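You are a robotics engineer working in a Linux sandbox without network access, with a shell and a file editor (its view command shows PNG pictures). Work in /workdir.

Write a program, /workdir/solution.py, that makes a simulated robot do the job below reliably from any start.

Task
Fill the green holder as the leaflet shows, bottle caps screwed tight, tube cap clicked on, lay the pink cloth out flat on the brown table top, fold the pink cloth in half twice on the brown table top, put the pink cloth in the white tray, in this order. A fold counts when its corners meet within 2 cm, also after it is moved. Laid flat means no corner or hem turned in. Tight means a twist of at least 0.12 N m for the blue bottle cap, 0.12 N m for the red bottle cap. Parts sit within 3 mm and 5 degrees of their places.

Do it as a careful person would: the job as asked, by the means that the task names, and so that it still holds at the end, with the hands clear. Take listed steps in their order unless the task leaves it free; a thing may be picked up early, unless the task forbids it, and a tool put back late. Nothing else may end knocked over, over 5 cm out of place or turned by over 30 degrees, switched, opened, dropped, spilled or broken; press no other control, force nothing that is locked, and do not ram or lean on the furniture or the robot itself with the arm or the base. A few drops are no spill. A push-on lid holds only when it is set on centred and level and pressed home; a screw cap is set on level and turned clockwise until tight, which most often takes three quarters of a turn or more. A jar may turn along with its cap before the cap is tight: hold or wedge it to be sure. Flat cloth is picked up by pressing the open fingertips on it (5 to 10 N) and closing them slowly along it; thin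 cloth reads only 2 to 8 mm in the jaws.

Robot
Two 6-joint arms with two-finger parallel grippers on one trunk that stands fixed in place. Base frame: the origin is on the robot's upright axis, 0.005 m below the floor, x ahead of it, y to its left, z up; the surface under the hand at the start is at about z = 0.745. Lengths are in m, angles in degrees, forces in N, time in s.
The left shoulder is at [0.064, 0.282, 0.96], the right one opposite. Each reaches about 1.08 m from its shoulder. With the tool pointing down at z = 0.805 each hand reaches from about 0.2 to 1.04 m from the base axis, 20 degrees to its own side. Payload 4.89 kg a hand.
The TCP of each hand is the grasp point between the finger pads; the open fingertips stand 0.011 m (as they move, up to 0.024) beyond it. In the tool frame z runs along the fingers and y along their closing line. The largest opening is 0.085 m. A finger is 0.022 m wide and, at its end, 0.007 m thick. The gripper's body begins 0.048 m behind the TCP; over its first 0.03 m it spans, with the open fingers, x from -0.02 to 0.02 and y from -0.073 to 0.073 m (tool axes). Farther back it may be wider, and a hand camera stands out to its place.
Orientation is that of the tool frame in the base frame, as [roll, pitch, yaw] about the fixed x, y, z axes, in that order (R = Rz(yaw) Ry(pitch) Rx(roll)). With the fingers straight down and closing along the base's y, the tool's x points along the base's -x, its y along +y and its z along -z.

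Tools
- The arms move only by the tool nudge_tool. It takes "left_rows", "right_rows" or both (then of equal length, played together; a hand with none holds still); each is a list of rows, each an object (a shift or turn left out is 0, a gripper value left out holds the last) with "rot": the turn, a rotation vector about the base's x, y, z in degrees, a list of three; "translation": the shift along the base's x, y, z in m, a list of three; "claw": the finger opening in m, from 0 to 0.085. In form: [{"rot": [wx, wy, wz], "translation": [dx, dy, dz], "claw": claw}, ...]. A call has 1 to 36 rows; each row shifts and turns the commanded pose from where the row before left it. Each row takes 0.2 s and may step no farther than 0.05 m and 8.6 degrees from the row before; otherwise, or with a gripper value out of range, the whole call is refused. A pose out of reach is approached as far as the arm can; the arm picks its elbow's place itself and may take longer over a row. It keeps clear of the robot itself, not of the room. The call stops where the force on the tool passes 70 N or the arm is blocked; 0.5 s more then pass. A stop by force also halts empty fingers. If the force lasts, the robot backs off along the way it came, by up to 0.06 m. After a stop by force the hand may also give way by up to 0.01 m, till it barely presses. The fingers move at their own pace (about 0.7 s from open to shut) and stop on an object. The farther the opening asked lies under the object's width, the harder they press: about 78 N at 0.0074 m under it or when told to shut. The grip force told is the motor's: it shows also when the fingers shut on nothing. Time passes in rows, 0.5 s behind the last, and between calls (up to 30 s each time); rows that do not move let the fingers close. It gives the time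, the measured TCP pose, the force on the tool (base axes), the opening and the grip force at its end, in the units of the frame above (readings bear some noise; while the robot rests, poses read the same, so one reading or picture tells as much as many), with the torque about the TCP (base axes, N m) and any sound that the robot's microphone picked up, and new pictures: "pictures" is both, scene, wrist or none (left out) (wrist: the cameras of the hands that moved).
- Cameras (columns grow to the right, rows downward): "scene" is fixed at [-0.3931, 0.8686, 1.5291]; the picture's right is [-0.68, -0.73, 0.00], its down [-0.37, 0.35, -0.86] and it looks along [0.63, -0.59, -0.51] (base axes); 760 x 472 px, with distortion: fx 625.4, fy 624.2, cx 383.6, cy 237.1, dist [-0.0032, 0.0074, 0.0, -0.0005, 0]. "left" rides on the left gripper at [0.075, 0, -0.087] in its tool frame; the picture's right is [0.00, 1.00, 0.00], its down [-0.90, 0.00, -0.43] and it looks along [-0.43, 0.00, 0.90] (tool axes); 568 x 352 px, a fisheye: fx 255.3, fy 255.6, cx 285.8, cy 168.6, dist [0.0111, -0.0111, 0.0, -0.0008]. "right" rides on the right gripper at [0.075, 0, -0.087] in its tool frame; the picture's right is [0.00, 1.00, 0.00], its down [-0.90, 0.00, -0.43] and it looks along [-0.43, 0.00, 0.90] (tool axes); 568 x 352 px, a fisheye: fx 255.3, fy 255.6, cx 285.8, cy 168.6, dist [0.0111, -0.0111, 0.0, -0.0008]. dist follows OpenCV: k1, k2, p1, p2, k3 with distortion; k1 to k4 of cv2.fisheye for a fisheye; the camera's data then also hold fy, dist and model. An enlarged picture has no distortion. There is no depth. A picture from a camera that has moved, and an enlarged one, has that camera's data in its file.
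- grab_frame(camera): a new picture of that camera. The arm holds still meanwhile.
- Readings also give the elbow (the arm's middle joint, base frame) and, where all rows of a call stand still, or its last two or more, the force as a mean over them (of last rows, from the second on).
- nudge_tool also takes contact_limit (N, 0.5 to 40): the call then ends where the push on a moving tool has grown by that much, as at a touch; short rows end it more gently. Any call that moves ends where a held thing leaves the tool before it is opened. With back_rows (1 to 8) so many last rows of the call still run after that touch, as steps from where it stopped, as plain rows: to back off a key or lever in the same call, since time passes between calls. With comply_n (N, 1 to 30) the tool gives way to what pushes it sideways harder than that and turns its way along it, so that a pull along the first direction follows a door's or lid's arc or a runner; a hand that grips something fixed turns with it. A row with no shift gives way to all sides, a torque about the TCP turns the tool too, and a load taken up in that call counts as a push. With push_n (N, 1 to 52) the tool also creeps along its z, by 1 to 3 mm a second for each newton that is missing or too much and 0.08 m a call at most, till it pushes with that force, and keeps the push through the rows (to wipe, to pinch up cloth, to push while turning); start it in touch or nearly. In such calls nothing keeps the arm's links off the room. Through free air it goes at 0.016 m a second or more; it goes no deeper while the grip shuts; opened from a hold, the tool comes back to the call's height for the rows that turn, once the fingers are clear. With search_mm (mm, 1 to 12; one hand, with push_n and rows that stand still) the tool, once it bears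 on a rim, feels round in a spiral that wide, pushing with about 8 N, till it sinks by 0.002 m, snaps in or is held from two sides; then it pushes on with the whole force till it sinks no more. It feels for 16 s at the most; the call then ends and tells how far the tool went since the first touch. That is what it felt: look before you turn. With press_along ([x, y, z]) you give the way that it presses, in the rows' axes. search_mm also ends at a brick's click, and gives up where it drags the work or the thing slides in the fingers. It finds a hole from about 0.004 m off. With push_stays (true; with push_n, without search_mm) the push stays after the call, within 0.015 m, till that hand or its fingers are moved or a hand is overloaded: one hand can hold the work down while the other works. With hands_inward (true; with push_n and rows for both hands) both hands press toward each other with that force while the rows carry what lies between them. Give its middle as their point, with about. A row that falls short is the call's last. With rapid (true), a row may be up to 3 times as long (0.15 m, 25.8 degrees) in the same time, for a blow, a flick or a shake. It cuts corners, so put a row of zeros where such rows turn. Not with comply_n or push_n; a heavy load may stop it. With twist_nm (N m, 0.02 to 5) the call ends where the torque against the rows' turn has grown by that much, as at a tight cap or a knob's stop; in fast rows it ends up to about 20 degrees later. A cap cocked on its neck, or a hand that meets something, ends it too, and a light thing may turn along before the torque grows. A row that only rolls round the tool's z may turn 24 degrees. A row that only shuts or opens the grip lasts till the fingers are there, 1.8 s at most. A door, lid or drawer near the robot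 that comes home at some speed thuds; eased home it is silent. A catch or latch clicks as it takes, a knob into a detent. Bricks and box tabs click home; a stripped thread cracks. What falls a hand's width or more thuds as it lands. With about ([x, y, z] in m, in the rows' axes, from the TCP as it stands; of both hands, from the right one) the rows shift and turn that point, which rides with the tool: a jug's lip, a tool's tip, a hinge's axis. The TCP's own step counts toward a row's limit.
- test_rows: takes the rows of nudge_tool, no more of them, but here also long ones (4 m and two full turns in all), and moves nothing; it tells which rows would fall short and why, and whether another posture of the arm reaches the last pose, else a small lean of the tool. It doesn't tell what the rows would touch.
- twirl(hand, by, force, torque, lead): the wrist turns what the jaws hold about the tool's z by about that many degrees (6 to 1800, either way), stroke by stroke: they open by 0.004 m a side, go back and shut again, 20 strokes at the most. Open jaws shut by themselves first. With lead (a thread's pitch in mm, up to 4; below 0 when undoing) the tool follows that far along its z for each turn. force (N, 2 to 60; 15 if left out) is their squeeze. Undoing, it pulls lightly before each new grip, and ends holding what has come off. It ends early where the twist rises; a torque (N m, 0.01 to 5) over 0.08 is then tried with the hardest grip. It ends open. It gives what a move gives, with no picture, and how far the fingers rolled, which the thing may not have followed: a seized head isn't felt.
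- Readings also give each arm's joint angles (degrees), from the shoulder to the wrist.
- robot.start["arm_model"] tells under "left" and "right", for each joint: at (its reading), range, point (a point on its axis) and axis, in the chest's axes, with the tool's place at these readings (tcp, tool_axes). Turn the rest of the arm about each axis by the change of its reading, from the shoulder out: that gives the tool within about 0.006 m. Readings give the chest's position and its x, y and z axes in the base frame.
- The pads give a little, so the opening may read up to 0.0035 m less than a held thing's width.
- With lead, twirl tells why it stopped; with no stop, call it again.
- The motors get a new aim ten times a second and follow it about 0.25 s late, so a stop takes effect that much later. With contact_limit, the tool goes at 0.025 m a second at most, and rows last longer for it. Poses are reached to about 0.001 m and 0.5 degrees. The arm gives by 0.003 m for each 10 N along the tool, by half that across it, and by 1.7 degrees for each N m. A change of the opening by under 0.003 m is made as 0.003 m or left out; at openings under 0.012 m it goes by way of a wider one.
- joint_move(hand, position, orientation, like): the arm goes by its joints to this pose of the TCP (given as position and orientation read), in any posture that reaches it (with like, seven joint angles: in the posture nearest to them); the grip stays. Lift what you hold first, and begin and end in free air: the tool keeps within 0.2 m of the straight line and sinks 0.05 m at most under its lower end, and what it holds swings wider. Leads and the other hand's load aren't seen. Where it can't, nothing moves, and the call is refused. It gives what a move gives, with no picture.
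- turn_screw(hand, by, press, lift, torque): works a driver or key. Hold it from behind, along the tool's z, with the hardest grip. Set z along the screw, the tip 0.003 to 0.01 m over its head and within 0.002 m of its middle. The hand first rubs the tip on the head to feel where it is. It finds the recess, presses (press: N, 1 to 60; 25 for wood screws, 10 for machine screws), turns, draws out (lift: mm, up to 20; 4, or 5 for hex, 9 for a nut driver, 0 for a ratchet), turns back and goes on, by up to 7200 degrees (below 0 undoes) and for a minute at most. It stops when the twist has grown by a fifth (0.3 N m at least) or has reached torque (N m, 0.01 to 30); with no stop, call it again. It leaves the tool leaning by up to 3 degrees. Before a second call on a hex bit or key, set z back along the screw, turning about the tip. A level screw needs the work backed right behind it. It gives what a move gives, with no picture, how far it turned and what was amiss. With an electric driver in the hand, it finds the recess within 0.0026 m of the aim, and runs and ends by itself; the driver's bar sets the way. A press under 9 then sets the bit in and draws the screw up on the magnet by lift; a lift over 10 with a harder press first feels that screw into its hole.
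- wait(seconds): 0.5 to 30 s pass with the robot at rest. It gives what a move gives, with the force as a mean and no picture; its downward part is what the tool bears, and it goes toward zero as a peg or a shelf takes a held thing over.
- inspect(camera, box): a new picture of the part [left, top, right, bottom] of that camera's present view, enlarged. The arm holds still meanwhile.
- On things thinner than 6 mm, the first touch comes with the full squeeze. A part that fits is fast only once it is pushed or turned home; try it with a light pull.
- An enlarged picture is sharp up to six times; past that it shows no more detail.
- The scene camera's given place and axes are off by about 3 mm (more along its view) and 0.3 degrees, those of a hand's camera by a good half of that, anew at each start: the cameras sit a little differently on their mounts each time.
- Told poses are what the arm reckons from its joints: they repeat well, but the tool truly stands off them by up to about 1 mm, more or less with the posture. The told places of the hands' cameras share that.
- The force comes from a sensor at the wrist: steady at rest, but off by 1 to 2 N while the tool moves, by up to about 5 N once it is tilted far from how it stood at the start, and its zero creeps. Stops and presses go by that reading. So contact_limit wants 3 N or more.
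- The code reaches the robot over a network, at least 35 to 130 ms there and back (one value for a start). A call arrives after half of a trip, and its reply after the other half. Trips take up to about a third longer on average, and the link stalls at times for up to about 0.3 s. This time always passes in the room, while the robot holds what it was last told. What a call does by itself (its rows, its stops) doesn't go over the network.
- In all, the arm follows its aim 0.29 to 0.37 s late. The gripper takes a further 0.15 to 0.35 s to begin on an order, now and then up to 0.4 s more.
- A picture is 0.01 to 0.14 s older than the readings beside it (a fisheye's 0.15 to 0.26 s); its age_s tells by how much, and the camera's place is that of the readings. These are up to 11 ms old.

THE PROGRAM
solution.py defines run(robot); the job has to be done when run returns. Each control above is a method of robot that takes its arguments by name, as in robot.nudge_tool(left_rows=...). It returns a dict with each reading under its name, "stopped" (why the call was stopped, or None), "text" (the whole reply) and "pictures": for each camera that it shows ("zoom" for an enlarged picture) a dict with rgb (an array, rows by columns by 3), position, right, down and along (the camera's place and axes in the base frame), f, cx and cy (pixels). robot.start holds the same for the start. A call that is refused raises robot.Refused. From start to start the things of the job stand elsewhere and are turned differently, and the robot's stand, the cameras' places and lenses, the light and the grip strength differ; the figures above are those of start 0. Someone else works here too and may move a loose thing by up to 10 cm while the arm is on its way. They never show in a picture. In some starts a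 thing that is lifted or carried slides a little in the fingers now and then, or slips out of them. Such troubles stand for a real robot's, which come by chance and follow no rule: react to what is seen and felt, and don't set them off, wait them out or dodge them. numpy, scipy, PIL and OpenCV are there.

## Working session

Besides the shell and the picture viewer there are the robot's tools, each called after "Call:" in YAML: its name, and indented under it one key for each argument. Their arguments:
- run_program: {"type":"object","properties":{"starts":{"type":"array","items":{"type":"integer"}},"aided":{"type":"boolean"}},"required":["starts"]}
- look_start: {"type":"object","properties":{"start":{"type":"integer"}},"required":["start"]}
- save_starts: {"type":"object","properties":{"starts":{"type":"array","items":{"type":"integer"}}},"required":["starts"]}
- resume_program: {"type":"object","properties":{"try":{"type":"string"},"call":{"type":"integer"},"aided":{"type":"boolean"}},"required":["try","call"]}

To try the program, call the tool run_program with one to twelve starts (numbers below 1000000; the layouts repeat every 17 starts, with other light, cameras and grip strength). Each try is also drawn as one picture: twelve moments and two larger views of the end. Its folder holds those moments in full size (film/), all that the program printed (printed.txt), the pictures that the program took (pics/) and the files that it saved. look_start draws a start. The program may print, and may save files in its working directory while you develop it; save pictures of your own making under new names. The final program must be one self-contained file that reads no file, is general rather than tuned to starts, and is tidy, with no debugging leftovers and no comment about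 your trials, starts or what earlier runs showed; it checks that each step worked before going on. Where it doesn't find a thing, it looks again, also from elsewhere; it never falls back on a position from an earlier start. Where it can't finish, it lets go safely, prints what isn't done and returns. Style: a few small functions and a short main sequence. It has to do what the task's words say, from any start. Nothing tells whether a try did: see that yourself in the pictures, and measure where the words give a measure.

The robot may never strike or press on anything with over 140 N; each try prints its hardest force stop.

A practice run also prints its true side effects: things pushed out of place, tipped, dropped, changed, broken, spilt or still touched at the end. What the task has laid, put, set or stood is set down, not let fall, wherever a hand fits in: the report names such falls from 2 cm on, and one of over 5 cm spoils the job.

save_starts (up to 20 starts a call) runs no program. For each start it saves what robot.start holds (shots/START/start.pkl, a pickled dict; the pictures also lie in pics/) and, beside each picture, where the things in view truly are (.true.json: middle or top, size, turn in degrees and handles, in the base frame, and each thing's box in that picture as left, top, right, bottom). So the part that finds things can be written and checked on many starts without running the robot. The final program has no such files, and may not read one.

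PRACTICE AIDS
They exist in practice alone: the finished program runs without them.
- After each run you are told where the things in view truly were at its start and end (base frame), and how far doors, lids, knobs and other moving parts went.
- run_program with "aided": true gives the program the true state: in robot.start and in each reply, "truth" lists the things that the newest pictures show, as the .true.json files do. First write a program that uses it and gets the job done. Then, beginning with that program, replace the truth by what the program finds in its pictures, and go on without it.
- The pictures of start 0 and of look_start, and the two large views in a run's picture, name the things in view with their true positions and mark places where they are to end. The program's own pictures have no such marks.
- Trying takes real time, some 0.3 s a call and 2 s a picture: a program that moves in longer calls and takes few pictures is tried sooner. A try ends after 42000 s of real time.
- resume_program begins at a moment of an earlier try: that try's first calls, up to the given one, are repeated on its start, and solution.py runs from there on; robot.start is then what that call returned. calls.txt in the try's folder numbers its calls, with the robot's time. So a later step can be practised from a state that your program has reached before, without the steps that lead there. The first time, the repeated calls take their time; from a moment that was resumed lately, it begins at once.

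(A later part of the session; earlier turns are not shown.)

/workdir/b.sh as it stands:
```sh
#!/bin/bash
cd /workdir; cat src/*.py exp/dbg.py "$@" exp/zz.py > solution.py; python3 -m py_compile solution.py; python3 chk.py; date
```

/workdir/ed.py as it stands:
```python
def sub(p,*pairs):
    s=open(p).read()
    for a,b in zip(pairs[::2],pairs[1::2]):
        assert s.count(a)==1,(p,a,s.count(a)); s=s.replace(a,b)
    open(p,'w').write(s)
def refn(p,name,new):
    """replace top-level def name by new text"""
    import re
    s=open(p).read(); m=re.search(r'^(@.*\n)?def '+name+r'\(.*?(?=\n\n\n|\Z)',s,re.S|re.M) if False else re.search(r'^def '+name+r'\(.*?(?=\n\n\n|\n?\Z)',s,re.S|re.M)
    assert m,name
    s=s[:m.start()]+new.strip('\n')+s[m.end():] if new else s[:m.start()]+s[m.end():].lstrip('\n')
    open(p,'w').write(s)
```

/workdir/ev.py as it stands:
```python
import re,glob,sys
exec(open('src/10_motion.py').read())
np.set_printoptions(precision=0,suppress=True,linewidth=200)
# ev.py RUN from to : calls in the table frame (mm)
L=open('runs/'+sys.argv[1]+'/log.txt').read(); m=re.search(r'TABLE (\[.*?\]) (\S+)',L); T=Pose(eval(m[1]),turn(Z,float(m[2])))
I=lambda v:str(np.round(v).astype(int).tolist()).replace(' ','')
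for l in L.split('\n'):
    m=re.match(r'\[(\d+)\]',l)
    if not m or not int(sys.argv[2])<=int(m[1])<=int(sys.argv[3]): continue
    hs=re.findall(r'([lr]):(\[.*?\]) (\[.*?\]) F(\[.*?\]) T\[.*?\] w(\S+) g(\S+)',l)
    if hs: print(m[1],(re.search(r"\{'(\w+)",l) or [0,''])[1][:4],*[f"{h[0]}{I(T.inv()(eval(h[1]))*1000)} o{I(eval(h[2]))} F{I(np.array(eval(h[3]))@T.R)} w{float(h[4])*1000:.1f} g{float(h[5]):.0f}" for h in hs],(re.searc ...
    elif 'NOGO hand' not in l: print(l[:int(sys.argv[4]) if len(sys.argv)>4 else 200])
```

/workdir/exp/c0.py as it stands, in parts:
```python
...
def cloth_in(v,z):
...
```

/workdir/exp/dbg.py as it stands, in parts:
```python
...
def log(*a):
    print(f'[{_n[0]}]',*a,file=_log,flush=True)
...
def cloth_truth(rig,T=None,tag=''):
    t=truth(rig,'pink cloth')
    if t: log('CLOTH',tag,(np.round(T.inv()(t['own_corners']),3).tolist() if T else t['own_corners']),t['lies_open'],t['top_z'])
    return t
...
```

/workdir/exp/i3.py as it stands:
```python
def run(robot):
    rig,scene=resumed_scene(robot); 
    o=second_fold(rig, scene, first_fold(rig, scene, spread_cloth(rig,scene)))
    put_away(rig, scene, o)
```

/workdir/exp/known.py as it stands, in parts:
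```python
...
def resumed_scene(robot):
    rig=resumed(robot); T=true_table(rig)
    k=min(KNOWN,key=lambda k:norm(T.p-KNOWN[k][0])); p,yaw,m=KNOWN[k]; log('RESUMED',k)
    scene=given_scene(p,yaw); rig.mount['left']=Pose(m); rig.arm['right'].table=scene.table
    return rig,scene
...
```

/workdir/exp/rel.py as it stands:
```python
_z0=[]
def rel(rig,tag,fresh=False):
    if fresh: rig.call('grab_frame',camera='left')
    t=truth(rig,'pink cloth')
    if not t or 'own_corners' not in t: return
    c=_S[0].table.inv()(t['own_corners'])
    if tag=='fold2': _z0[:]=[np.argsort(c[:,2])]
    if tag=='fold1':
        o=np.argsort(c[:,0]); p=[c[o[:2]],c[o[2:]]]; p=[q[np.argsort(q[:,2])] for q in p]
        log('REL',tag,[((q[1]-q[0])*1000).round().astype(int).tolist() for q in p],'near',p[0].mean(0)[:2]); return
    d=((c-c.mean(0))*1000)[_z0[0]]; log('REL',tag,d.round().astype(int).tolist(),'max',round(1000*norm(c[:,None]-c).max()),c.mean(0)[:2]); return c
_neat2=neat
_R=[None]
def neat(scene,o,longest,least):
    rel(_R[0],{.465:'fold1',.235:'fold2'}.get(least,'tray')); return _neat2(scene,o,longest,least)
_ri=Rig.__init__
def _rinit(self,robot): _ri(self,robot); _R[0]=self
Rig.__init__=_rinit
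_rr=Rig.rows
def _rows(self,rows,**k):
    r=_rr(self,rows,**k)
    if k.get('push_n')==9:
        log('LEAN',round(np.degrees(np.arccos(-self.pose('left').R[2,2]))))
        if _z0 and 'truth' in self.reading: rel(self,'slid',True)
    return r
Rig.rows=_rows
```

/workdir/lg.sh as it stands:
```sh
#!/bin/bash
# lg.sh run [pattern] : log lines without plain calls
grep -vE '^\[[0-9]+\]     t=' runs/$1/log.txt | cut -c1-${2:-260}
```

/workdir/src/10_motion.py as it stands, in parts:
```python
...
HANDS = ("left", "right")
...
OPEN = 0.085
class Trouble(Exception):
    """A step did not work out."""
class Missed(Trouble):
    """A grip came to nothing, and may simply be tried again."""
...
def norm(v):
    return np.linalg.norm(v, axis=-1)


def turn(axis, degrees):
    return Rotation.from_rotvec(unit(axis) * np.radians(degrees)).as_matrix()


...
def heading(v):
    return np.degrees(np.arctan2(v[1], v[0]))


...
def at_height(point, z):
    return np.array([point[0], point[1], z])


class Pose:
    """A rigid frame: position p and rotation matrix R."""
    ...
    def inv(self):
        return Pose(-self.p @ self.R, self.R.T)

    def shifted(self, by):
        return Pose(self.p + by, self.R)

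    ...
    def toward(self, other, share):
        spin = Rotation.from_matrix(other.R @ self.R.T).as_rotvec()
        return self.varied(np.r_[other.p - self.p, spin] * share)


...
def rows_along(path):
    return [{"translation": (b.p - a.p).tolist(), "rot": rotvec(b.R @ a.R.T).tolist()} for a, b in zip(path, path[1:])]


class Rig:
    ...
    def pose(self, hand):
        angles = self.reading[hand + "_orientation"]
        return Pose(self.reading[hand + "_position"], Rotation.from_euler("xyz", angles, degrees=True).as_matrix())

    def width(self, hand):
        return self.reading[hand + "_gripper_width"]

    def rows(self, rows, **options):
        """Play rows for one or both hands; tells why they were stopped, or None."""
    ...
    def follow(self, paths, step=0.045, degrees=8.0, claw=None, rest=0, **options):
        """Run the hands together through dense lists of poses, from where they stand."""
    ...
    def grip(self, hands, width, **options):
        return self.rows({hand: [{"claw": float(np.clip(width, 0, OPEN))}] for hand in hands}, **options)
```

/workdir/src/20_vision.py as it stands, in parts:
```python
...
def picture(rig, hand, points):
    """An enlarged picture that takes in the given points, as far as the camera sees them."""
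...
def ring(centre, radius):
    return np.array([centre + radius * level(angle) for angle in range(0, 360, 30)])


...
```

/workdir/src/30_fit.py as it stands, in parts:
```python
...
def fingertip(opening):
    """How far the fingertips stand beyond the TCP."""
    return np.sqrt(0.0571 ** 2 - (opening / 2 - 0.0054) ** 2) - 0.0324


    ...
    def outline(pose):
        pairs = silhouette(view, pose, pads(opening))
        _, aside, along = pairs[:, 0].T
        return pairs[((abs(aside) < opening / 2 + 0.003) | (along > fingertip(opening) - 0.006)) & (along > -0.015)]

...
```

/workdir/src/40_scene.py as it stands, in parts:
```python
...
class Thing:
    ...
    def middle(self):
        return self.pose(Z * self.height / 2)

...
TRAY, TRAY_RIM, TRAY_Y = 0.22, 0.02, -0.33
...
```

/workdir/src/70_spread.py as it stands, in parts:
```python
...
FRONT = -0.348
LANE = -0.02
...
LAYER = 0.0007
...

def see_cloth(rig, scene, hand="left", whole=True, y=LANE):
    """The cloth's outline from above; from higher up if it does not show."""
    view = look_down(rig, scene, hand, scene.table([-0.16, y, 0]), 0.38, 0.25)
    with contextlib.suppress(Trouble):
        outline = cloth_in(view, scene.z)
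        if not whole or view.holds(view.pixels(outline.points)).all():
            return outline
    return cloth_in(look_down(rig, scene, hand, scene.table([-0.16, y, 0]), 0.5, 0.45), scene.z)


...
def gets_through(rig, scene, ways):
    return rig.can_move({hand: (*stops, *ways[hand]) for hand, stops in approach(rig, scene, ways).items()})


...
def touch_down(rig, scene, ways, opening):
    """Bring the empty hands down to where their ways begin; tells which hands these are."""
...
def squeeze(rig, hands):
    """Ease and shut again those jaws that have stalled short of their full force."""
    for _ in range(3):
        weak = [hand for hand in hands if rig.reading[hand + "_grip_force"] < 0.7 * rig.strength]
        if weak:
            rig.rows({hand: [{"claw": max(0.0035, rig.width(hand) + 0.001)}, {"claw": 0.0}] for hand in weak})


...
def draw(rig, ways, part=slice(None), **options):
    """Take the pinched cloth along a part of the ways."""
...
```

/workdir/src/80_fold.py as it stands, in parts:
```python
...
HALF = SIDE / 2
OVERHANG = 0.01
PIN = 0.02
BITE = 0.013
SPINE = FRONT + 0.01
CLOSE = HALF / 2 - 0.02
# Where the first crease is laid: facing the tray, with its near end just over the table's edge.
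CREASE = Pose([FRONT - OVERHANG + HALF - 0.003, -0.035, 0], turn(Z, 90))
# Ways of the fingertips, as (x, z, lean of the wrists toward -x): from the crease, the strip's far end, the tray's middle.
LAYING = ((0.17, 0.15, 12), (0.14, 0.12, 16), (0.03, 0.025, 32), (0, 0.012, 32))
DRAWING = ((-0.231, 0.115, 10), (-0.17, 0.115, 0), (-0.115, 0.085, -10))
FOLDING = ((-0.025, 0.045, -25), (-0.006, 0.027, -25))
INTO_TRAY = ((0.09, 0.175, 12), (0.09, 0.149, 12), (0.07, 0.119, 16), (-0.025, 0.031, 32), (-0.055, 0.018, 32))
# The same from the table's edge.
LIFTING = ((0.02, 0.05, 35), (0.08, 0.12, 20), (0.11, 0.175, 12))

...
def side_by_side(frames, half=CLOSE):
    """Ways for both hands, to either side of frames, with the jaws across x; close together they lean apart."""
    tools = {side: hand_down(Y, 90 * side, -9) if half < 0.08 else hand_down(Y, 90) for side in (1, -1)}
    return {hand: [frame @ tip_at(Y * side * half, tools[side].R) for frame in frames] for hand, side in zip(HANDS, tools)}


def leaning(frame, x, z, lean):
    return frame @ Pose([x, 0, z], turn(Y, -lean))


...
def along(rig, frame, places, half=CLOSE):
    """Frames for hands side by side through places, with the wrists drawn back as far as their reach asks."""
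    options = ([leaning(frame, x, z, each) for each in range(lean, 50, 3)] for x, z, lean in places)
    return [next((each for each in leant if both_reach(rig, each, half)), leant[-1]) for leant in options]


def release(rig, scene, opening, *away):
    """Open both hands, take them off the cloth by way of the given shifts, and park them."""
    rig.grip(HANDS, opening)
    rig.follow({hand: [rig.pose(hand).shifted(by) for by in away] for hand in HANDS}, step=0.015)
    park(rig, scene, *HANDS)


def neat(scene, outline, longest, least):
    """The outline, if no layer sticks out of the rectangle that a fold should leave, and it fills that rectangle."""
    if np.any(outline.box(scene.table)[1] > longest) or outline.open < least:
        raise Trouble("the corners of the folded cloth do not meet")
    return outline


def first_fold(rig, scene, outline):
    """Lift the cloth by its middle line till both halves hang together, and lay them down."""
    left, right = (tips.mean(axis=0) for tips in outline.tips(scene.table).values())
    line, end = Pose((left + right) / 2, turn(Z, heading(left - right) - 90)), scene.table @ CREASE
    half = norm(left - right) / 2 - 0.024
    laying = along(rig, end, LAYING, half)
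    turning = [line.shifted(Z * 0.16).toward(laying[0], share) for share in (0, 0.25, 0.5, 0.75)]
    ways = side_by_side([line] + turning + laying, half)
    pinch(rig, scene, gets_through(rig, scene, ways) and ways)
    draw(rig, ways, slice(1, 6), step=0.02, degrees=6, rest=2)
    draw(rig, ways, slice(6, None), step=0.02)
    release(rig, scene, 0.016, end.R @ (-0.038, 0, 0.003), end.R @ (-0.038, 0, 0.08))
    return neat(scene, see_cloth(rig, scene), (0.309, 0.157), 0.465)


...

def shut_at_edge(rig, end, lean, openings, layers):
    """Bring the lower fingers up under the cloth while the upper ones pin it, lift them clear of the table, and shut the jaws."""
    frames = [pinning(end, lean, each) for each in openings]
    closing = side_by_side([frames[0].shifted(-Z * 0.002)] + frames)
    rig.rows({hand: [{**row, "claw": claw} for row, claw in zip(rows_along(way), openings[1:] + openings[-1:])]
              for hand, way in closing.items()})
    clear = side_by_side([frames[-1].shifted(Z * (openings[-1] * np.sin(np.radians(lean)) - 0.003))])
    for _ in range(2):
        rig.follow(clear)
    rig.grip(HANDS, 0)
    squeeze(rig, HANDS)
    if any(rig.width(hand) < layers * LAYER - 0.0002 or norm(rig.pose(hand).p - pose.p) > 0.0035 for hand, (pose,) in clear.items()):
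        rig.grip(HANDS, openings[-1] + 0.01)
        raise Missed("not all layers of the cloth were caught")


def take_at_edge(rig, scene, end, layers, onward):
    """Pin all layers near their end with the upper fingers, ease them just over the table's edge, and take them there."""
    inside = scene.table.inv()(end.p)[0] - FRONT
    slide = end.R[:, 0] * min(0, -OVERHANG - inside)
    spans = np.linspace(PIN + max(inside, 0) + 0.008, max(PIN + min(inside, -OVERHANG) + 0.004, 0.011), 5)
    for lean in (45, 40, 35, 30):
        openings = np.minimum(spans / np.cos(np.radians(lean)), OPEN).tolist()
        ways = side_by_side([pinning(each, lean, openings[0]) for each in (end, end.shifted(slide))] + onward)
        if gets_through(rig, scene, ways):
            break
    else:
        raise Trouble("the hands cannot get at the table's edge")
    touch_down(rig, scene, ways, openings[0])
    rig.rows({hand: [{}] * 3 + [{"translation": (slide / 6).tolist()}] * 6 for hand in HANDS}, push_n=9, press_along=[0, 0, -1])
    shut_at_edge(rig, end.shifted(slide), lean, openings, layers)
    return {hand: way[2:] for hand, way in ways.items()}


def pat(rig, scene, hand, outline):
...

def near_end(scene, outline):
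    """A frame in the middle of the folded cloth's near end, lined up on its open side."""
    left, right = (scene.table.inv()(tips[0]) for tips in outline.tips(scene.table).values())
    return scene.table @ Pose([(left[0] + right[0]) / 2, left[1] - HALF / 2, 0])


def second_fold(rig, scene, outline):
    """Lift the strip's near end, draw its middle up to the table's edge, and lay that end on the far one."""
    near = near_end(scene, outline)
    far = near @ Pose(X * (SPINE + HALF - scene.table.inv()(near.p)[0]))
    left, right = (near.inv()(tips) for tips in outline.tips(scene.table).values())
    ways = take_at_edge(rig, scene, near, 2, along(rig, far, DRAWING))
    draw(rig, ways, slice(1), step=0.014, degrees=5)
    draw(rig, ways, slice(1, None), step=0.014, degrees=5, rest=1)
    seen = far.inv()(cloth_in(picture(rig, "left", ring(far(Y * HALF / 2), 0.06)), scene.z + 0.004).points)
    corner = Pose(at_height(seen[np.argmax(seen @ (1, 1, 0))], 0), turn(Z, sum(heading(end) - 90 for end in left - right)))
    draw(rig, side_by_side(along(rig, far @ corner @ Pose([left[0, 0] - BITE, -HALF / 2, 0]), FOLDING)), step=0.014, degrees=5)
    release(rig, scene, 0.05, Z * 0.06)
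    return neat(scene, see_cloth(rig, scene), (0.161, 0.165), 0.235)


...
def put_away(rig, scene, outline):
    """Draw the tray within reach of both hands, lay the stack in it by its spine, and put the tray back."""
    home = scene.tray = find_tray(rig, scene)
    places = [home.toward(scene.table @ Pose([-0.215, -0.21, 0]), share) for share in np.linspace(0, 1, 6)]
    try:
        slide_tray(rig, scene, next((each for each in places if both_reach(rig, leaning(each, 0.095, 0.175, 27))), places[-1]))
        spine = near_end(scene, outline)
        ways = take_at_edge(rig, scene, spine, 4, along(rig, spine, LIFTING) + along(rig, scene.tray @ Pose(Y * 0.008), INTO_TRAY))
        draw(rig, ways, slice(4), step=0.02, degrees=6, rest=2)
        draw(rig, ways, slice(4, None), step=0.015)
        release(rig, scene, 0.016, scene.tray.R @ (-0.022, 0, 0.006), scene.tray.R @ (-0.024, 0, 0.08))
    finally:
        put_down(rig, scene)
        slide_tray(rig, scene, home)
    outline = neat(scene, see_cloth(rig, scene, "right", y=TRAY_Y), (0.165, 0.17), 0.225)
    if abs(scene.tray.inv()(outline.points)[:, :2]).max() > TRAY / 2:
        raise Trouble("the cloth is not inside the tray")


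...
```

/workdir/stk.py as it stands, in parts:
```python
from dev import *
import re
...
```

```bash
cd /workdir && python3 - <<'E'
from ed import *
p='src/80_fold.py'
sub(p,'''OVERHANG = 0.01
PIN = 0.02
BITE = 0.013
SPINE = FRONT + 0.01
''','''OVERHANG = {2: 0.011, 4: 0.017}
PIN = 0.01
''','FRONT - OVERHANG + HALF - 0.003','FRONT + HALF - 0.003',
"# Where the first crease is laid: facing the tray, with its near end just over the table's edge.","# Where the first crease is laid: facing the tray, with its near end at the table's edge.",
'''# Ways of the fingertips, as (x, z, lean of the wrists toward -x): from the crease, the strip's far end, the tray's middle.
LAYING = ((0.17, 0.15, 12), (0.14, 0.12, 16), (0.03, 0.025, 32), (0, 0.012, 32))
DRAWING = ((-0.231, 0.115, 10), (-0.17, 0.115, 0), (-0.115, 0.085, -10))
FOLDING = ((-0.025, 0.045, -25), (-0.006, 0.027, -25))
''','''# Ways of the fingertips, as (x, z, lean of the wrists toward -x): from the crease, the strip's free end, the tray's middle.
LAYING = ((0.17, 0.15, 12), (0.14, 0.12, 16), (0.03, 0.025, 32), (0, 0.012, 32))
FOLDING = ((0.045, 0.042, 35), (0.017, 0.021, 40))
''','''LIFTING = (''','''DRAWING = ((0, 0.05, 35), (-0.01, 0.17, 10), (-0.045, 0.3, 0), (-0.035, 0.22, 0), (0.1, 0.13, 0),
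           (0.245, 0.115, 0), (0.185, 0.115, 5), (0.13, 0.085, 12))
LIFTING = (''')
refn(p,'pinning','''
def pinning(brink, lean, opening):
    """Where leaning jaws are, with their upper fingertip on the cloth just beyond a line."""
    return leaning(brink, PIN, 0.004, lean) @ Pose([-opening / 2, 0, fingertip(opening) - fingertip(0)])
''')
sub(p,'def shut_at_edge(rig, end, lean','def shut_at_edge(rig, edge, lean','[pinning(end, lean, each) for each in openings]','[pinning(edge, lean, each) for each in openings]')
refn(p,'take_at_edge','''
def take_at_edge(rig, scene, end, layers, onward):
    """Pin all layers near their end with the upper fingers, ease them just over the table's edge, and take them there."""
    brink, edge = end @ Pose(X * OVERHANG[layers]), edge_by(scene, end)
    spans = np.linspace(PIN + max(edge.inv()(brink.p)[0], 0) + 0.01, PIN + 0.004, 5)
    for lean in (45, 40, 35, 30):
        openings = np.minimum(spans / np.cos(np.radians(lean)), OPEN).tolist()
        sliding = [pinning(brink.toward(edge, share), lean, openings[0]) for share in np.linspace(0, 1, 8)]
        ways = side_by_side([sliding[0], sliding[-1]] + onward)
        if gets_through(rig, scene, ways):
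            break
    else:
        raise Trouble("the hands cannot get at the table's edge")
    touch_down(rig, scene, ways, openings[0])
    rig.rows({hand: [{}] * 3 + rows_along(way) for hand, way in side_by_side(sliding).items()}, push_n=9, press_along=[0, 0, -1])
    shut_at_edge(rig, edge, lean, openings, layers)
    return {hand: way[2:] for hand, way in ways.items()}
''')
refn(p,'pat','')
refn(p,'near_end','''
def near_end(scene, outline):
    """A frame in the middle of the folded cloth's near end, lined up on its corner at the open side."""
    local = scene.table.inv()(outline.points)
    left, right = (local[np.argmax(local @ (-1, side, 0))] for side in (1, -1))
    return scene.table @ Pose(at_height(left, 0), turn(Z, heading(left - right) - 90)) @ Pose(-Y * HALF / 2)


def edge_by(scene, frame):
    return scene.table @ Pose([FRONT, scene.table.inv()(frame.p)[1], 0])
''')
refn(p,'second_fold','''
def second_fold(rig, scene, outline):
    """Lift the strip by its near end, lay its other half down from the table's edge on, and bring the ends together."""
    near = near_end(scene, outline)
    edge = edge_by(scene, near)
    ways = take_at_edge(rig, scene, near, 2, along(rig, edge, DRAWING))
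    draw(rig, ways, slice(3), step=0.025, degrees=6, rest=2)
    draw(rig, ways, slice(3, None), step=0.018, degrees=5, rest=1)
    free = near_end(scene, cloth_in(picture(rig, "left", ring(edge(X * 0.02), 0.11)), scene.z + 0.003))
    draw(rig, side_by_side(along(rig, free, FOLDING)), step=0.014, degrees=5)
    release(rig, scene, 0.016, free.R @ (-0.025, 0, 0.004), free.R @ (-0.025, 0, 0.08))
    return neat(scene, see_cloth(rig, scene, at=(FRONT + 0.06, LANE + 0.06)), (0.161, 0.165), 0.235)
''')
sub(p,'''        spine = near_end(scene, outline)
        ways = take_at_edge(rig, scene, spine, 4, along(rig, spine, LIFTING) + along(rig, scene.tray @ Pose(Y * 0.008), INTO_TRAY))
''','''        near = near_end(scene, outline)
        onward = along(rig, edge_by(scene, near), LIFTING) + along(rig, scene.tray @ Pose(Y * 0.008), INTO_TRAY)
        ways = take_at_edge(rig, scene, near, 4, onward)
''','see_cloth(rig, scene, "right", y=TRAY_Y)','see_cloth(rig, scene, "right", at=(-0.18, TRAY_Y))',
'see_cloth(rig, scene), (0.309','see_cloth(rig, scene, at=(FRONT + 0.11, LANE + 0.06)), (0.309',
'scene.tray.R @ (-0.022, 0, 0.006), scene.tray.R @ (-0.024, 0, 0.08)','scene.tray.R @ (-0.026, 0, 0.01), scene.tray.R @ (-0.03, 0, 0.08)')
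sub('src/70_spread.py','whole=True, y=LANE)','whole=True, at=(-0.16, LANE))','scene.table([-0.16, y, 0]), 0.38','scene.table([*at, 0]), 0.38','scene.table([-0.16, y, 0]), 0.5','scene.table([*at, 0]), 0.5')
E
cat >> exp/rel.py <<'E'
_ne=near_end
def near_end(scene,o):
    f=_ne(scene,o); l=scene.table.inv()@f; log('NEAREND',(l([[0,HALF/2,0],[0,-HALF/2,0]])[:,:2]*1000).round().tolist()); cloth_truth(_R[0],scene.table); return f
E
./b.sh exp/k0.py exp/c0.py exp/h1.py exp/rel.py exp/res.py exp/known.py exp/i3.py
```

```text
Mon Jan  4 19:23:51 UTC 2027
```

```bash
cd /workdir && python3 - <<'E'
from ed import *
sub('src/80_fold.py','''    local = scene.table.inv()(outline.points)
''','''    local = scene.table.inv()(outline.points)
    local = local[local[:, 0] < local[:, 0].min() + 0.05]
''')
E
./b.sh exp/k0.py exp/c0.py exp/h1.py exp/rel.py exp/res.py exp/known.py exp/i3.py
```

```text
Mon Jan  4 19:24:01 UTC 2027
```

Call:
resume_program:
  try: "runs/047_start10"
  call: 224
  aided: true

```text
start 10: the program ran to its end; ended at 773 s after 88 calls; force stops 0; side effects: none; picture: runs/087_start10/film.png
truly, at the start (base frame, m): cleaner dropper bottle middle [0.646, 0.278, 0.777], turned -122.0 degrees; anti-static dropper bottle middle [0.571, 0.332, 0.777], turned -171.0 degrees; yellow dusting brush middle [0.522, 0.293, 0.744], turned 90.0 degrees; purple swab tube middle [0.527, 0.206, 0.773], turned 81.0 degrees; orange dust blower middle [0.648, -0.017, 0.783], turned -34.0 degrees; teal polishing block middle [0.588, 0.444, 0.763], turned 143.0 degrees; blue bottle cap middle [0.576, 0.174, 0.748], turned -175.0 degrees; red bottle cap middle [0.555, 0.037, 0.748], turned -148.0 degrees; white tube cap middle [0.656,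 0.124, 0.745], turned 1.0 degrees; pink cloth middle [0.658, -0.137, 0.753], its own corners [[0.667, -0.08, 0.738], [0.727, -0.158, 0.738], [0.715, -0.253, 0.738], [0.602, -0.123, 0.742]], 29% lying open; brown table top top [0.774, -0.081, 0.737], turned -93.0 degrees; tray top [0.607, -0.403, 0.741], turned -93.0 degrees; white tray middle [0.607, -0.403, 0.747], turned -93.0 degrees; wiping kit leaflet middle [0.914, 0.103, 0.869], turned -92.0 degrees
truly, at the end (base frame, m): cleaner dropper bottle middle [0.734, 0.335, 0.781], turned -91.0 degrees; anti-static dropper bottle middle [0.732, 0.289, 0.781], turned -92.0 degrees; yellow dusting brush middle [0.73, 0.255, 0.798], turned 103.0 degrees; purple swab tube middle [0.729, 0.225, 0.777], turned 21.0 degrees; orange dust blower middle [0.727, 0.183, 0.787], turned -68.0 degrees; teal polishing block middle [0.724, 0.136, 0.767], turned 87.0 degrees; blue bottle cap middle [0.734, 0.335, 0.815], turned -70.0 degrees; red bottle cap middle [0.732, 0.289, 0.815], turned -32.0 degrees; white tube cap middle [0.729, 0.225, 0.811], turned -61.0 degrees; pink cloth middle [0.479, -0.05, 0.741], its own corners [[0.41, 0.023, 0.74], [0.412, 0.026, 0.744], [0.422, 0.027, 0.738], [0.419, 0.026, 0.738]], 26% lying open; brown table top top [0.774, -0.081, 0.737], turned -93.0 degrees; tray top [0.611, -0.402, 0.741], turned -92.0 degrees; white tray middle [0.611, -0.402, 0.747], turned -92.0 degrees
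```

```bash
cd /workdir; ./lg.sh 087_start10 200 | grep -v OUTLINE | tail -48;  python3 stk.py 087_start10 fold2,patted,tray 500
```

```text
[23] CLOTH  [[-0.312, 0.152, 0.002], [-0.017, 0.133, 0.005], [-0.028, -0.159, 0.003], [-0.326, -0.143, 0.002]] 0.98 0.747
[23] FLAT 635.9
[30] PINCH [('left', 0.002, 54.7, 1.0, 73, 0), ('right', 0.002, 54.6, 0.1, 104, 0)]
[37] CLOTH  [[-0.35, 0.093, 0.002], [-0.346, 0.098, 0.008], [-0.053, 0.099, 0.008], [-0.053, 0.098, 0.007]] 0.5 0.755
[37] REL fold1 [[5, 4, 6], [0, 1, 1]] near [-0.348   0.0956]
[37] STEP first_fold 0 [0.3036 0.1527] 0.491
[37] NEAREND [[-346.0, 98.0], [-346.0, -52.0]]
[37] CLOTH  [[-0.35, 0.093, 0.002], [-0.346, 0.098, 0.008], [-0.053, 0.099, 0.008], [-0.053, 0.098, 0.007]] 0.5 0.755
[37] >> take_at_edge
[38] NOGO left hand would fall short: row 10, 11, 12 (row 10: the arm would meet the robot's body; short by 0.009 m and 0.0 degrees; another posture of the arm reaches the last pose) right hand would 
[42] LEAN 42
[46] SCOOPW 0.0023,0.0023
[49] NEAREND [[-327.0, 92.0], [-327.0, -58.0]]
[49] CLOTH  [[-0.221, 0.093, 0.101], [-0.22, 0.097, 0.101], [-0.328, 0.092, 0.002], [-0.326, 0.091, 0.003]] 0.31 0.837
[55] CLOTH  [[-0.334, 0.086, 0.006], [-0.33, 0.089, 0.01], [-0.328, 0.092, 0.002], [-0.328, 0.091, 0.003]] 0.27 0.752
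[55] REL fold2 [[2, 2, -3], [2, 1, -2], [-4, -3, 1], [0, 0, 5]] max 9 [-0.3301  0.0894]
[55] STEP second_fold 0 [0.1565 0.1541] 0.257
[57] >> slide_tray
[64] TRAY [-0.1571 -0.3058  0.    ] [-0.1601 -0.305   0.    ] [-0.1591 -0.3075  0.0111]
[64] NEAREND [[-332.0, 89.0], [-327.0, -60.0]]
[64] CLOTH  [[-0.334, 0.086, 0.006], [-0.33, 0.089, 0.01], [-0.328, 0.092, 0.002], [-0.328, 0.091, 0.003]] 0.27 0.752
[64] >> take_at_edge
[65] NOGO left hand would fall short: row 10, 11, 12 (row 10: the arm would meet the robot's body; short by 0.012 m and 0.0 degrees; another posture of the arm reaches the last pose) right hand would 
[66] NOGO left hand would fall short: row 12 (row 12: the arm would meet the robot's body; short by 0.006 m and 0.0 degrees; another posture of the arm reaches the last pose) right hand would fall sho
[70] LEAN 37
[71] REL slid [[5, 2, -3], [3, 0, -2], [-4, -3, 1], [-5, 1, 3]] max 12 [-0.3576  0.0891]
[76] SCOOPW 0.0269,0.0269
[80] >> slide_tray
[87] TRAY [-0.1427 -0.3274  0.    ] [-0.1464 -0.3287  0.    ] [-0.145  -0.3288  0.0111]
[87] CRASH Traceback (most recent call last):
  File "solution.py", line 1989, in run
    try: _run(robot)
         ~~~~^^^^^^^
  File "solution.py", line 1986, in run
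    put_away(rig, scene, o)
    ~~~~~~~~^^^^^^^^^^^^^^^
  File "solution.py", line 1714, in put_away
    ways = take_at_edge(rig, scene, near, 4, onward)
  File "solution.py", line 1905, in g
    try: return f(*a,**k)
                ~^^^^^^^^
  File "solution.py", line 1653, in take_at_edge
    shut_at_edge(rig, edge, lean, openings, layers)
    ~~~~~~~~~~~~^^^^^^^^^^^^^^^^^^^^^^^^^^^^^^^^^^^
  File "solution.py", line 1636, in shut_at_edge
    raise Missed("not all layers of the cloth were caught")
<run_path>.Missed: not all layers of the cloth were caught
Traceback (most recent call last):
  File "/workdir/stk.py", line 6, in <module>
    L=open(d+'/log.txt').read(); m=re.search(r'TABLE (\[.*?\]) (\S+)',L); T=Pose(eval(m[1]),turn(Z,float(m[2])))
                                                                                      ~^^^
TypeError: 'NoneType' object is not subscriptable
```

```bash
cd /workdir && sed -i "s/log('RESUMED',k)/log('RESUMED',k); log('TABLE',p,yaw); log('KIT DONE')/" exp/known.py && sed -i '1i [0] TABLE [0.77226, -0.08081, 0.73586] -2.86' runs/087_start10/log.txt; python3 ev.py 087_start10 38 78 200 | grep -vE "OUTLINE|CLOTH|NOGO";  python3 stk.py 087_start10 fold2,patted,tray 500
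```

```text
40  l[-356,82,38] o[139,7,81] F[2,0,0] w42.5 g0 r[-357,-36,38] o[-139,7,-87] F[3,-1,2] w43.3 g0 
41 cont l[-355,82,8] o[140,7,81] F[1,0,1] w42.5 g0 r[-355,-35,8] o[-140,7,-87] F[2,-1,2] w43.3 g0 
42 push l[-367,81,5] o[139,7,81] F[5,0,9] w43.3 g5 r[-367,-35,5] o[-139,7,-87] F[5,-1,9] w44.1 g4 
[42] LEAN 42
43  l[-361,81,15] o[140,7,81] F[-1,-1,5] w17.9 g1 r[-361,-36,15] o[-140,7,-87] F[0,0,6] w18.7 g1 
44  l[-360,82,23] o[140,7,82] F[1,0,0] w17.9 g0 r[-360,-36,24] o[-140,7,-87] F[2,-1,1] w18.7 g0 
45  l[-360,82,25] o[140,7,81] F[2,0,0] w17.9 g0 r[-361,-35,26] o[-140,7,-87] F[2,-1,1] w18.7 g0 
46  l[-360,82,26] o[140,7,81] F[3,0,2] w2.3 g55 r[-361,-35,26] o[-140,7,-87] F[2,-1,1] w2.3 g54 
[46] SCOOPW 0.0023,0.0023
47  l[-393,82,324] o[180,9,87] F[1,0,-1] w2.3 g55 r[-393,-36,324] o[-180,9,-93] F[0,0,1] w2.3 g55 
48  l[-223,82,109] o[168,9,85] F[1,0,0] w2.3 g55 r[-223,-36,109] o[-168,9,-91] F[1,0,1] w2.3 g55 
[49] NEAREND [[-327.0, 92.0], [-327.0, -58.0]]
50  l[-325,75,40] o[140,7,81] F[1,0,1] w2.3 g55 r[-325,-41,39] o[-140,7,-87] F[2,-1,2] w2.3 g55 
51  l[-326,75,40] o[140,7,81] F[1,0,0] w16.4 g0 r[-326,-41,39] o[-140,7,-87] F[3,-1,2] w16.4 g0 
52  l[-350,75,119] o[140,7,81] F[1,0,0] w16.4 g0 r[-351,-42,119] o[-140,7,-87] F[3,0,1] w16.4 g0 
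53  l[-330,361,250] o[-180,0,-180] F[-1,0,-1] w16.4 g0 r[-330,-360,250] o[-180,0,-180] F[0,0,0] w16.4 g0 
54  l[-227,42,283] o[180,-9,180] F[-1,1,-1] w85.0 g0 
[55] REL fold2 [[2, 2, -3], [2, 1, -2], [-4, -3, 1], [0, 0, 5]] max 9 [-0.3301  0.0894]
[55] STEP second_fold 0 [0.1565 0.1541] 0.257
56  r[-108,-298,283] o[180,-9,-180] F[0,0,0] w85.0 g0 
[57] >> slide_tray
58  r[-253,-328,83] o[180,0,-93] F[1,0,0] w30.0 g0 
59 cont r[-254,-329,32] o[180,0,-93] F[0,0,0] w30.0 g0 
60  r[-254,-329,32] o[-180,0,-93] F[1,0,0] w2.7 g50 
61  r[-267,-306,33] o[180,0,-93] F[1,-2,0] w3.1 g50 
62  r[-267,-306,33] o[180,0,-93] F[1,0,0] w30.0 g0 
63  r[-109,-296,283] o[-180,-8,-180] F[0,0,0] w85.0 g0 
[64] TRAY [-0.1571 -0.3058  0.    ] [-0.1601 -0.305   0.    ] [-0.1591 -0.3075  0.0111]
[64] NEAREND [[-332.0, 89.0], [-327.0, -60.0]]
[64] >> take_at_edge
68  l[-341,73,28] o[145,7,84] F[1,0,0] w68.3 g0 r[-338,-44,29] o[-145,7,-86] F[2,0,2] w68.3 g0 
69 cont l[-341,74,0] o[144,7,84] F[1,0,1] w68.3 g0 r[-338,-45,-1] o[-144,7,-86] F[2,0,2] w68.3 g0 
70 push l[-374,74,-3] o[144,7,82] F[5,0,9] w69.0 g5 r[-374,-44,-3] o[-144,8,-88] F[5,0,8] w69.0 g4 
[70] LEAN 37
[71] REL slid [[5, 2, -3], [3, 0, -2], [-4, -3, 1], [-5, 1, 3]] max 12 [-0.3576  0.0891]
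72  l[-360,74,19] o[144,7,82] F[-1,0,6] w17.2 g1 r[-359,-44,19] o[-144,7,-88] F[1,-1,6] w17.2 g1 
73  l[-358,74,23] o[145,8,82] F[1,0,0] w17.2 g0 r[-359,-45,23] o[-145,7,-88] F[2,-1,1] w16.8 g0 
74  l[-358,73,26] o[145,7,82] F[2,0,0] w17.2 g0 r[-359,-45,25] o[-145,7,-88] F[2,-1,1] w16.8 g0 stopped in row 1 (right hand): the held thing left the tool; the commanded pose 
75  l[-357,73,27] o[145,7,82] F[2,0,5] w3.9 g55 r[-357,-45,29] o[-144,7,-88] F[5,-2,10] w3.9 g54 
76  l[-357,73,28] o[145,7,82] F[1,0,0] w26.9 g0 r[-357,-45,31] o[-144,8,-88] F[2,-1,1] w26.9 g0 
[76] SCOOPW 0.0269,0.0269
77  l[-357,73,28] o[145,7,82] F[2,0,0] w40.2 g0 
78  l[-331,360,247] o[-180,0,-180] F[0,0,-1] w40.2 g0 
```

View /workdir/runs/087_start10/film.png

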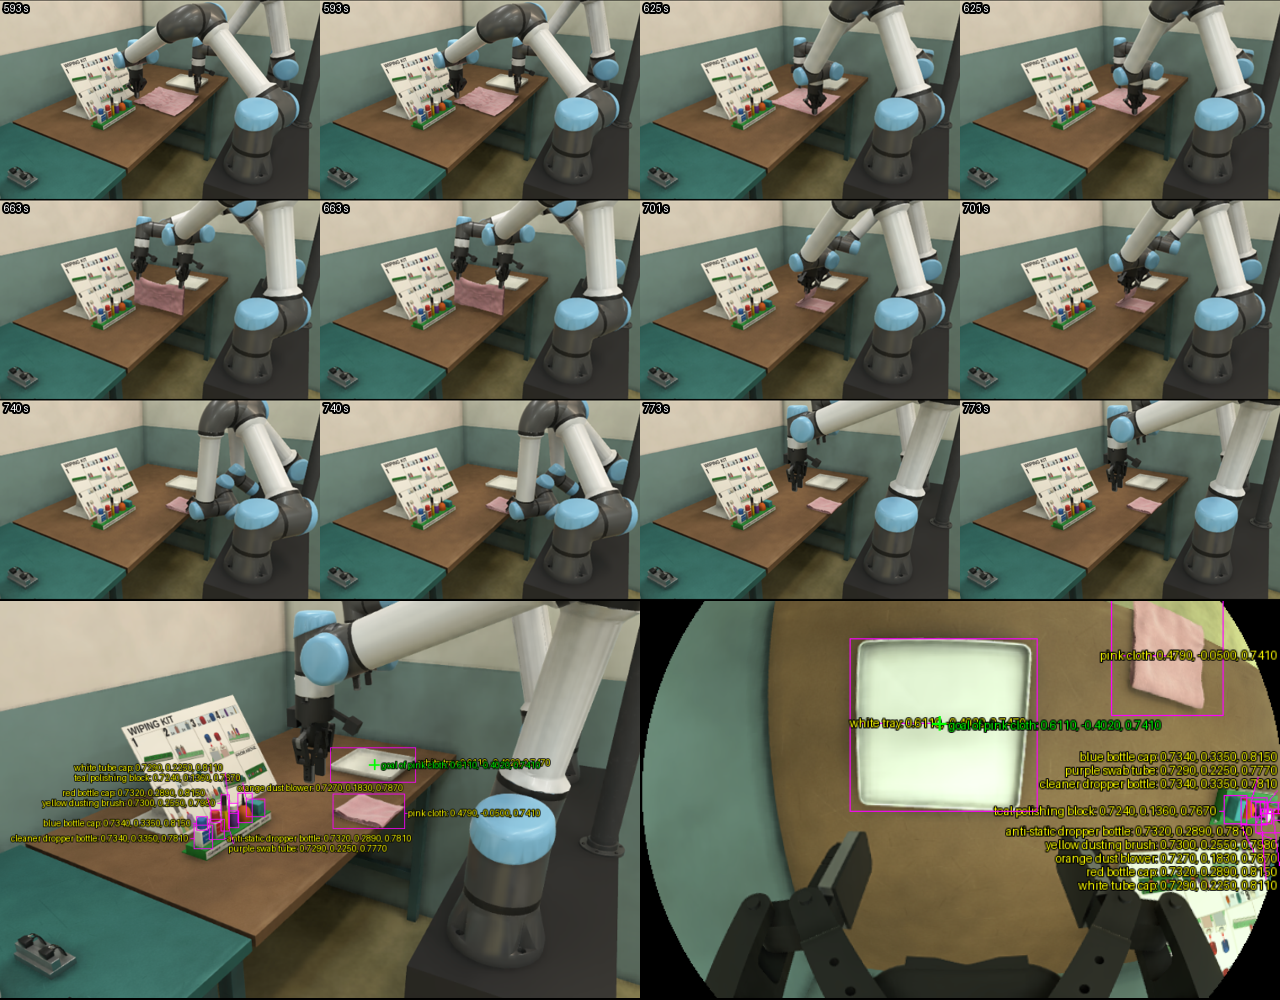

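```bash
cd /workdir && python3 - <<'E'
from ed import *
p='src/80_fold.py'
sub(p,'''    clear = side_by_side([frames[-1].shifted(Z * (openings[-1] * np.sin(np.radians(lean)) - 0.003))])
    for _ in range(2):
        rig.follow(clear)
    rig.grip(HANDS, 0)
    squeeze(rig, HANDS)
    if any(rig.width(hand) < layers * LAYER - 0.0002 or norm(rig.pose(hand).p - pose.p) > 0.0035 for hand, (pose,) in clear.items()):
        rig.grip(HANDS, openings[-1] + 0.01)
        raise Missed("not all layers of the cloth were caught")
''','''    clear = side_by_side([frames[-1].shifted(Z * (openings[-1] * np.sin(np.radians(lean)) + 0.002))])
    for _ in range(3):
        rig.follow(clear)
        if all(norm(rig.pose(hand).p - pose.p) < 0.002 for hand, (pose,) in clear.items()):
            rig.grip(HANDS, 0)
            squeeze(rig, HANDS)
            break
    if not all(layers * LAYER - 0.0002 < rig.width(hand) < 0.01 for hand in HANDS):
        rig.grip(HANDS, openings[-1] + 0.01)
        raise Missed("not all layers of the cloth were caught")
''','((0.045, 0.042, 35), (0.017, 0.021, 40))','((0.052, 0.042, 35), (0.024, 0.021, 40))','(0.245, 0.115, 0), (0.185, 0.115, 5), (0.13, 0.085, 12)','(0.239, 0.115, 0), (0.18, 0.115, 5), (0.125, 0.085, 12)')
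E
./b.sh exp/k0.py exp/c0.py exp/h1.py exp/rel.py exp/res.py exp/known.py exp/i3.py
```

```text
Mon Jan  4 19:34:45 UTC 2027
```

Call:
resume_program:
  try: "runs/047_start10"
  call: 224
  aided: true

```text
start 10: the program ran to its end; ended at 787 s after 95 calls; force stops 0; side effects: none; picture: runs/088_start10/film.png
truly, at the start (base frame, m): cleaner dropper bottle middle [0.646, 0.278, 0.777], turned -122.0 degrees; anti-static dropper bottle middle [0.571, 0.332, 0.777], turned -171.0 degrees; yellow dusting brush middle [0.522, 0.293, 0.744], turned 90.0 degrees; purple swab tube middle [0.527, 0.206, 0.773], turned 81.0 degrees; orange dust blower middle [0.648, -0.017, 0.783], turned -34.0 degrees; teal polishing block middle [0.588, 0.444, 0.763], turned 143.0 degrees; blue bottle cap middle [0.576, 0.174, 0.748], turned -175.0 degrees; red bottle cap middle [0.555, 0.037, 0.748], turned -148.0 degrees; white tube cap middle [0.656, 0.124, 0.745], turned 1.0 degrees; pink cloth middle [0.658, -0.137, 0.753], its own corners [[0.667, -0.08, 0.738], [0.727, -0.158, 0.738], [0.715, -0.253, 0.738], [0.602, -0.123, 0.742]], 29% lying open; brown table top top [0.774, -0.081, 0.737], turned -93.0 degrees; tray top [0.607, -0.403, 0.741], turned -93.0 degrees; white tray middle [0.607, -0.403, 0.747], turned -93.0 degrees; wiping kit leaflet middle [0.914, 0.103, 0.869], turned -92.0 degrees
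truly, at the end (base frame, m): cleaner dropper bottle middle [0.734, 0.335, 0.781], turned -91.0 degrees; anti-static dropper bottle middle [0.732, 0.289, 0.781], turned -92.0 degrees; yellow dusting brush middle [0.73, 0.255, 0.798], turned 103.0 degrees; purple swab tube middle [0.729, 0.225, 0.777], turned 21.0 degrees; orange dust blower middle [0.727, 0.183, 0.787], turned -68.0 degrees; teal polishing block middle [0.724, 0.136, 0.767], turned 87.0 degrees; blue bottle cap middle [0.734, 0.335, 0.815], turned -70.0 degrees; red bottle cap middle [0.732, 0.289, 0.815], turned -32.0 degrees; white tube cap middle [0.729, 0.225, 0.811], turned -61.0 degrees; pink cloth middle [0.61, -0.39, 0.745], its own corners [[0.551, -0.315, 0.747], [0.55, -0.315, 0.751], [0.542, -0.315, 0.742], [0.537, -0.319, 0.742]], 27% lying open; brown table top top [0.774, -0.081, 0.737], turned -93.0 degrees; tray top [0.611, -0.402, 0.741], turned -93.0 degrees; white tray middle [0.611, -0.402, 0.747], turned -93.0 degrees
```

```bash
cd /workdir; python3 ev.py 088_start10 36 100 200 | grep -vE "OUTLINE|CLOTH|NOGO" | awk '/^\[/ || NR>42' | head -60;  python3 stk.py 088_start10 fold2,patted,tray 500
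```

```text
[37] REL fold1 [[3, 1, 7], [2, -2, 0]] near [-0.348   0.0971]
[37] STEP first_fold 0 [0.3006 0.1518] 0.489
[37] NEAREND [[-348.0, 97.0], [-347.0, -53.0]]
[37] >> take_at_edge
[42] LEAN 42
[46] SCOOPW 0.0023,0.0023
[49] NEAREND [[-327.0, 111.0], [-339.0, -39.0]]
[55] REL fold2 [[-5, 1, -4], [-6, -3, -3], [6, 0, 1], [6, 1, 5]] max 15 [-0.3229  0.1091]
[55] STEP second_fold 0 [0.1547 0.1539] 0.256
[57] >> slide_tray
[64] TRAY [-0.1569 -0.3063  0.    ] [-0.1602 -0.3051  0.    ] [-0.1591 -0.3075  0.0111]
[64] NEAREND [[-329.0, 109.0], [-338.0, -40.0]]
[64] >> take_at_edge
[70] LEAN 37
[71] REL slid [[-4, 1, -2], [-6, -3, -1], [5, 1, 0], [4, 1, 3]] max 12 [-0.3557  0.1095]
74  l[-359,93,31] o[145,7,82] F[1,1,0] w17.2 g0 r[-359,-24,31] o[-145,7,-88] F[2,-1,2] w17.2 g0 
75  l[-358,93,32] o[145,7,82] F[2,1,3] w4.3 g18 r[-358,-24,32] o[-144,8,-88] F[4,0,5] w3.5 g55 
76  l[-358,93,33] o[144,7,82] F[3,1,6] w3.9 g54 
[76] SCOOPW 0.0039,0.0035
77  l[-75,-240,197] o[162,8,84] F[1,0,0] w3.5 g55 r[-75,-358,196] o[-162,8,-90] F[1,0,1] w3.5 g55 
78  l[-224,-239,39] o[148,8,82] F[3,0,3] w3.5 g55 r[-225,-357,40] o[-148,7,-88] F[3,0,3] w3.5 g54 
79  l[-224,-239,38] o[148,8,82] F[1,0,0] w16.0 g0 r[-225,-356,39] o[-148,7,-88] F[2,-1,1] w15.6 g0 
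80  l[-255,-238,118] o[148,8,82] F[1,0,0] w15.6 g0 r[-255,-356,119] o[-148,7,-88] F[2,-1,1] w15.6 g0 
81  l[-330,359,250] o[-180,0,180] F[-1,0,-1] w16.0 g0 r[-330,-360,250] o[-180,0,180] F[0,0,0] w15.6 g0 
82  l[-330,359,250] o[-180,0,180] F[0,0,-1] w39.8 g0 
83  l[-330,360,250] o[-180,0,180] F[0,0,-1] w40.2 g0 
84  r[-330,-360,250] o[-180,0,180] F[1,0,0] w39.8 g0 
85  r[-330,-360,250] o[-180,0,180] F[1,0,0] w39.8 g0 
[85] >> slide_tray
86  r[-264,-306,82] o[180,0,-93] F[0,0,0] w29.6 g0 
87 cont r[-264,-305,32] o[180,0,-93] F[0,0,0] w29.6 g0 
88  r[-264,-305,32] o[180,0,-94] F[-1,0,0] w2.7 g21 
89  r[-253,-329,33] o[180,0,-93] F[0,1,0] w3.1 g20 
90  r[-253,-329,33] o[180,0,-93] F[0,0,0] w30.0 g0 
91  r[-108,-297,283] o[-180,-8,180] F[0,0,0] w85.0 g0 
[92] TRAY [-0.1435 -0.3284  0.    ] [-0.1465 -0.3289  0.    ] [-0.145  -0.3288  0.0111]
93  r[-119,-327,283] o[-180,-9,-180] F[0,0,0] w85.0 g0 
[94] REL tray [[-3, 1, -4], [-8, -3, -4], [6, 1, 2], [5, 1, 6]] max 16 [-0.2152 -0.2462]
[94] STEP tray 0 [0.1538 0.1533] 0.251
```

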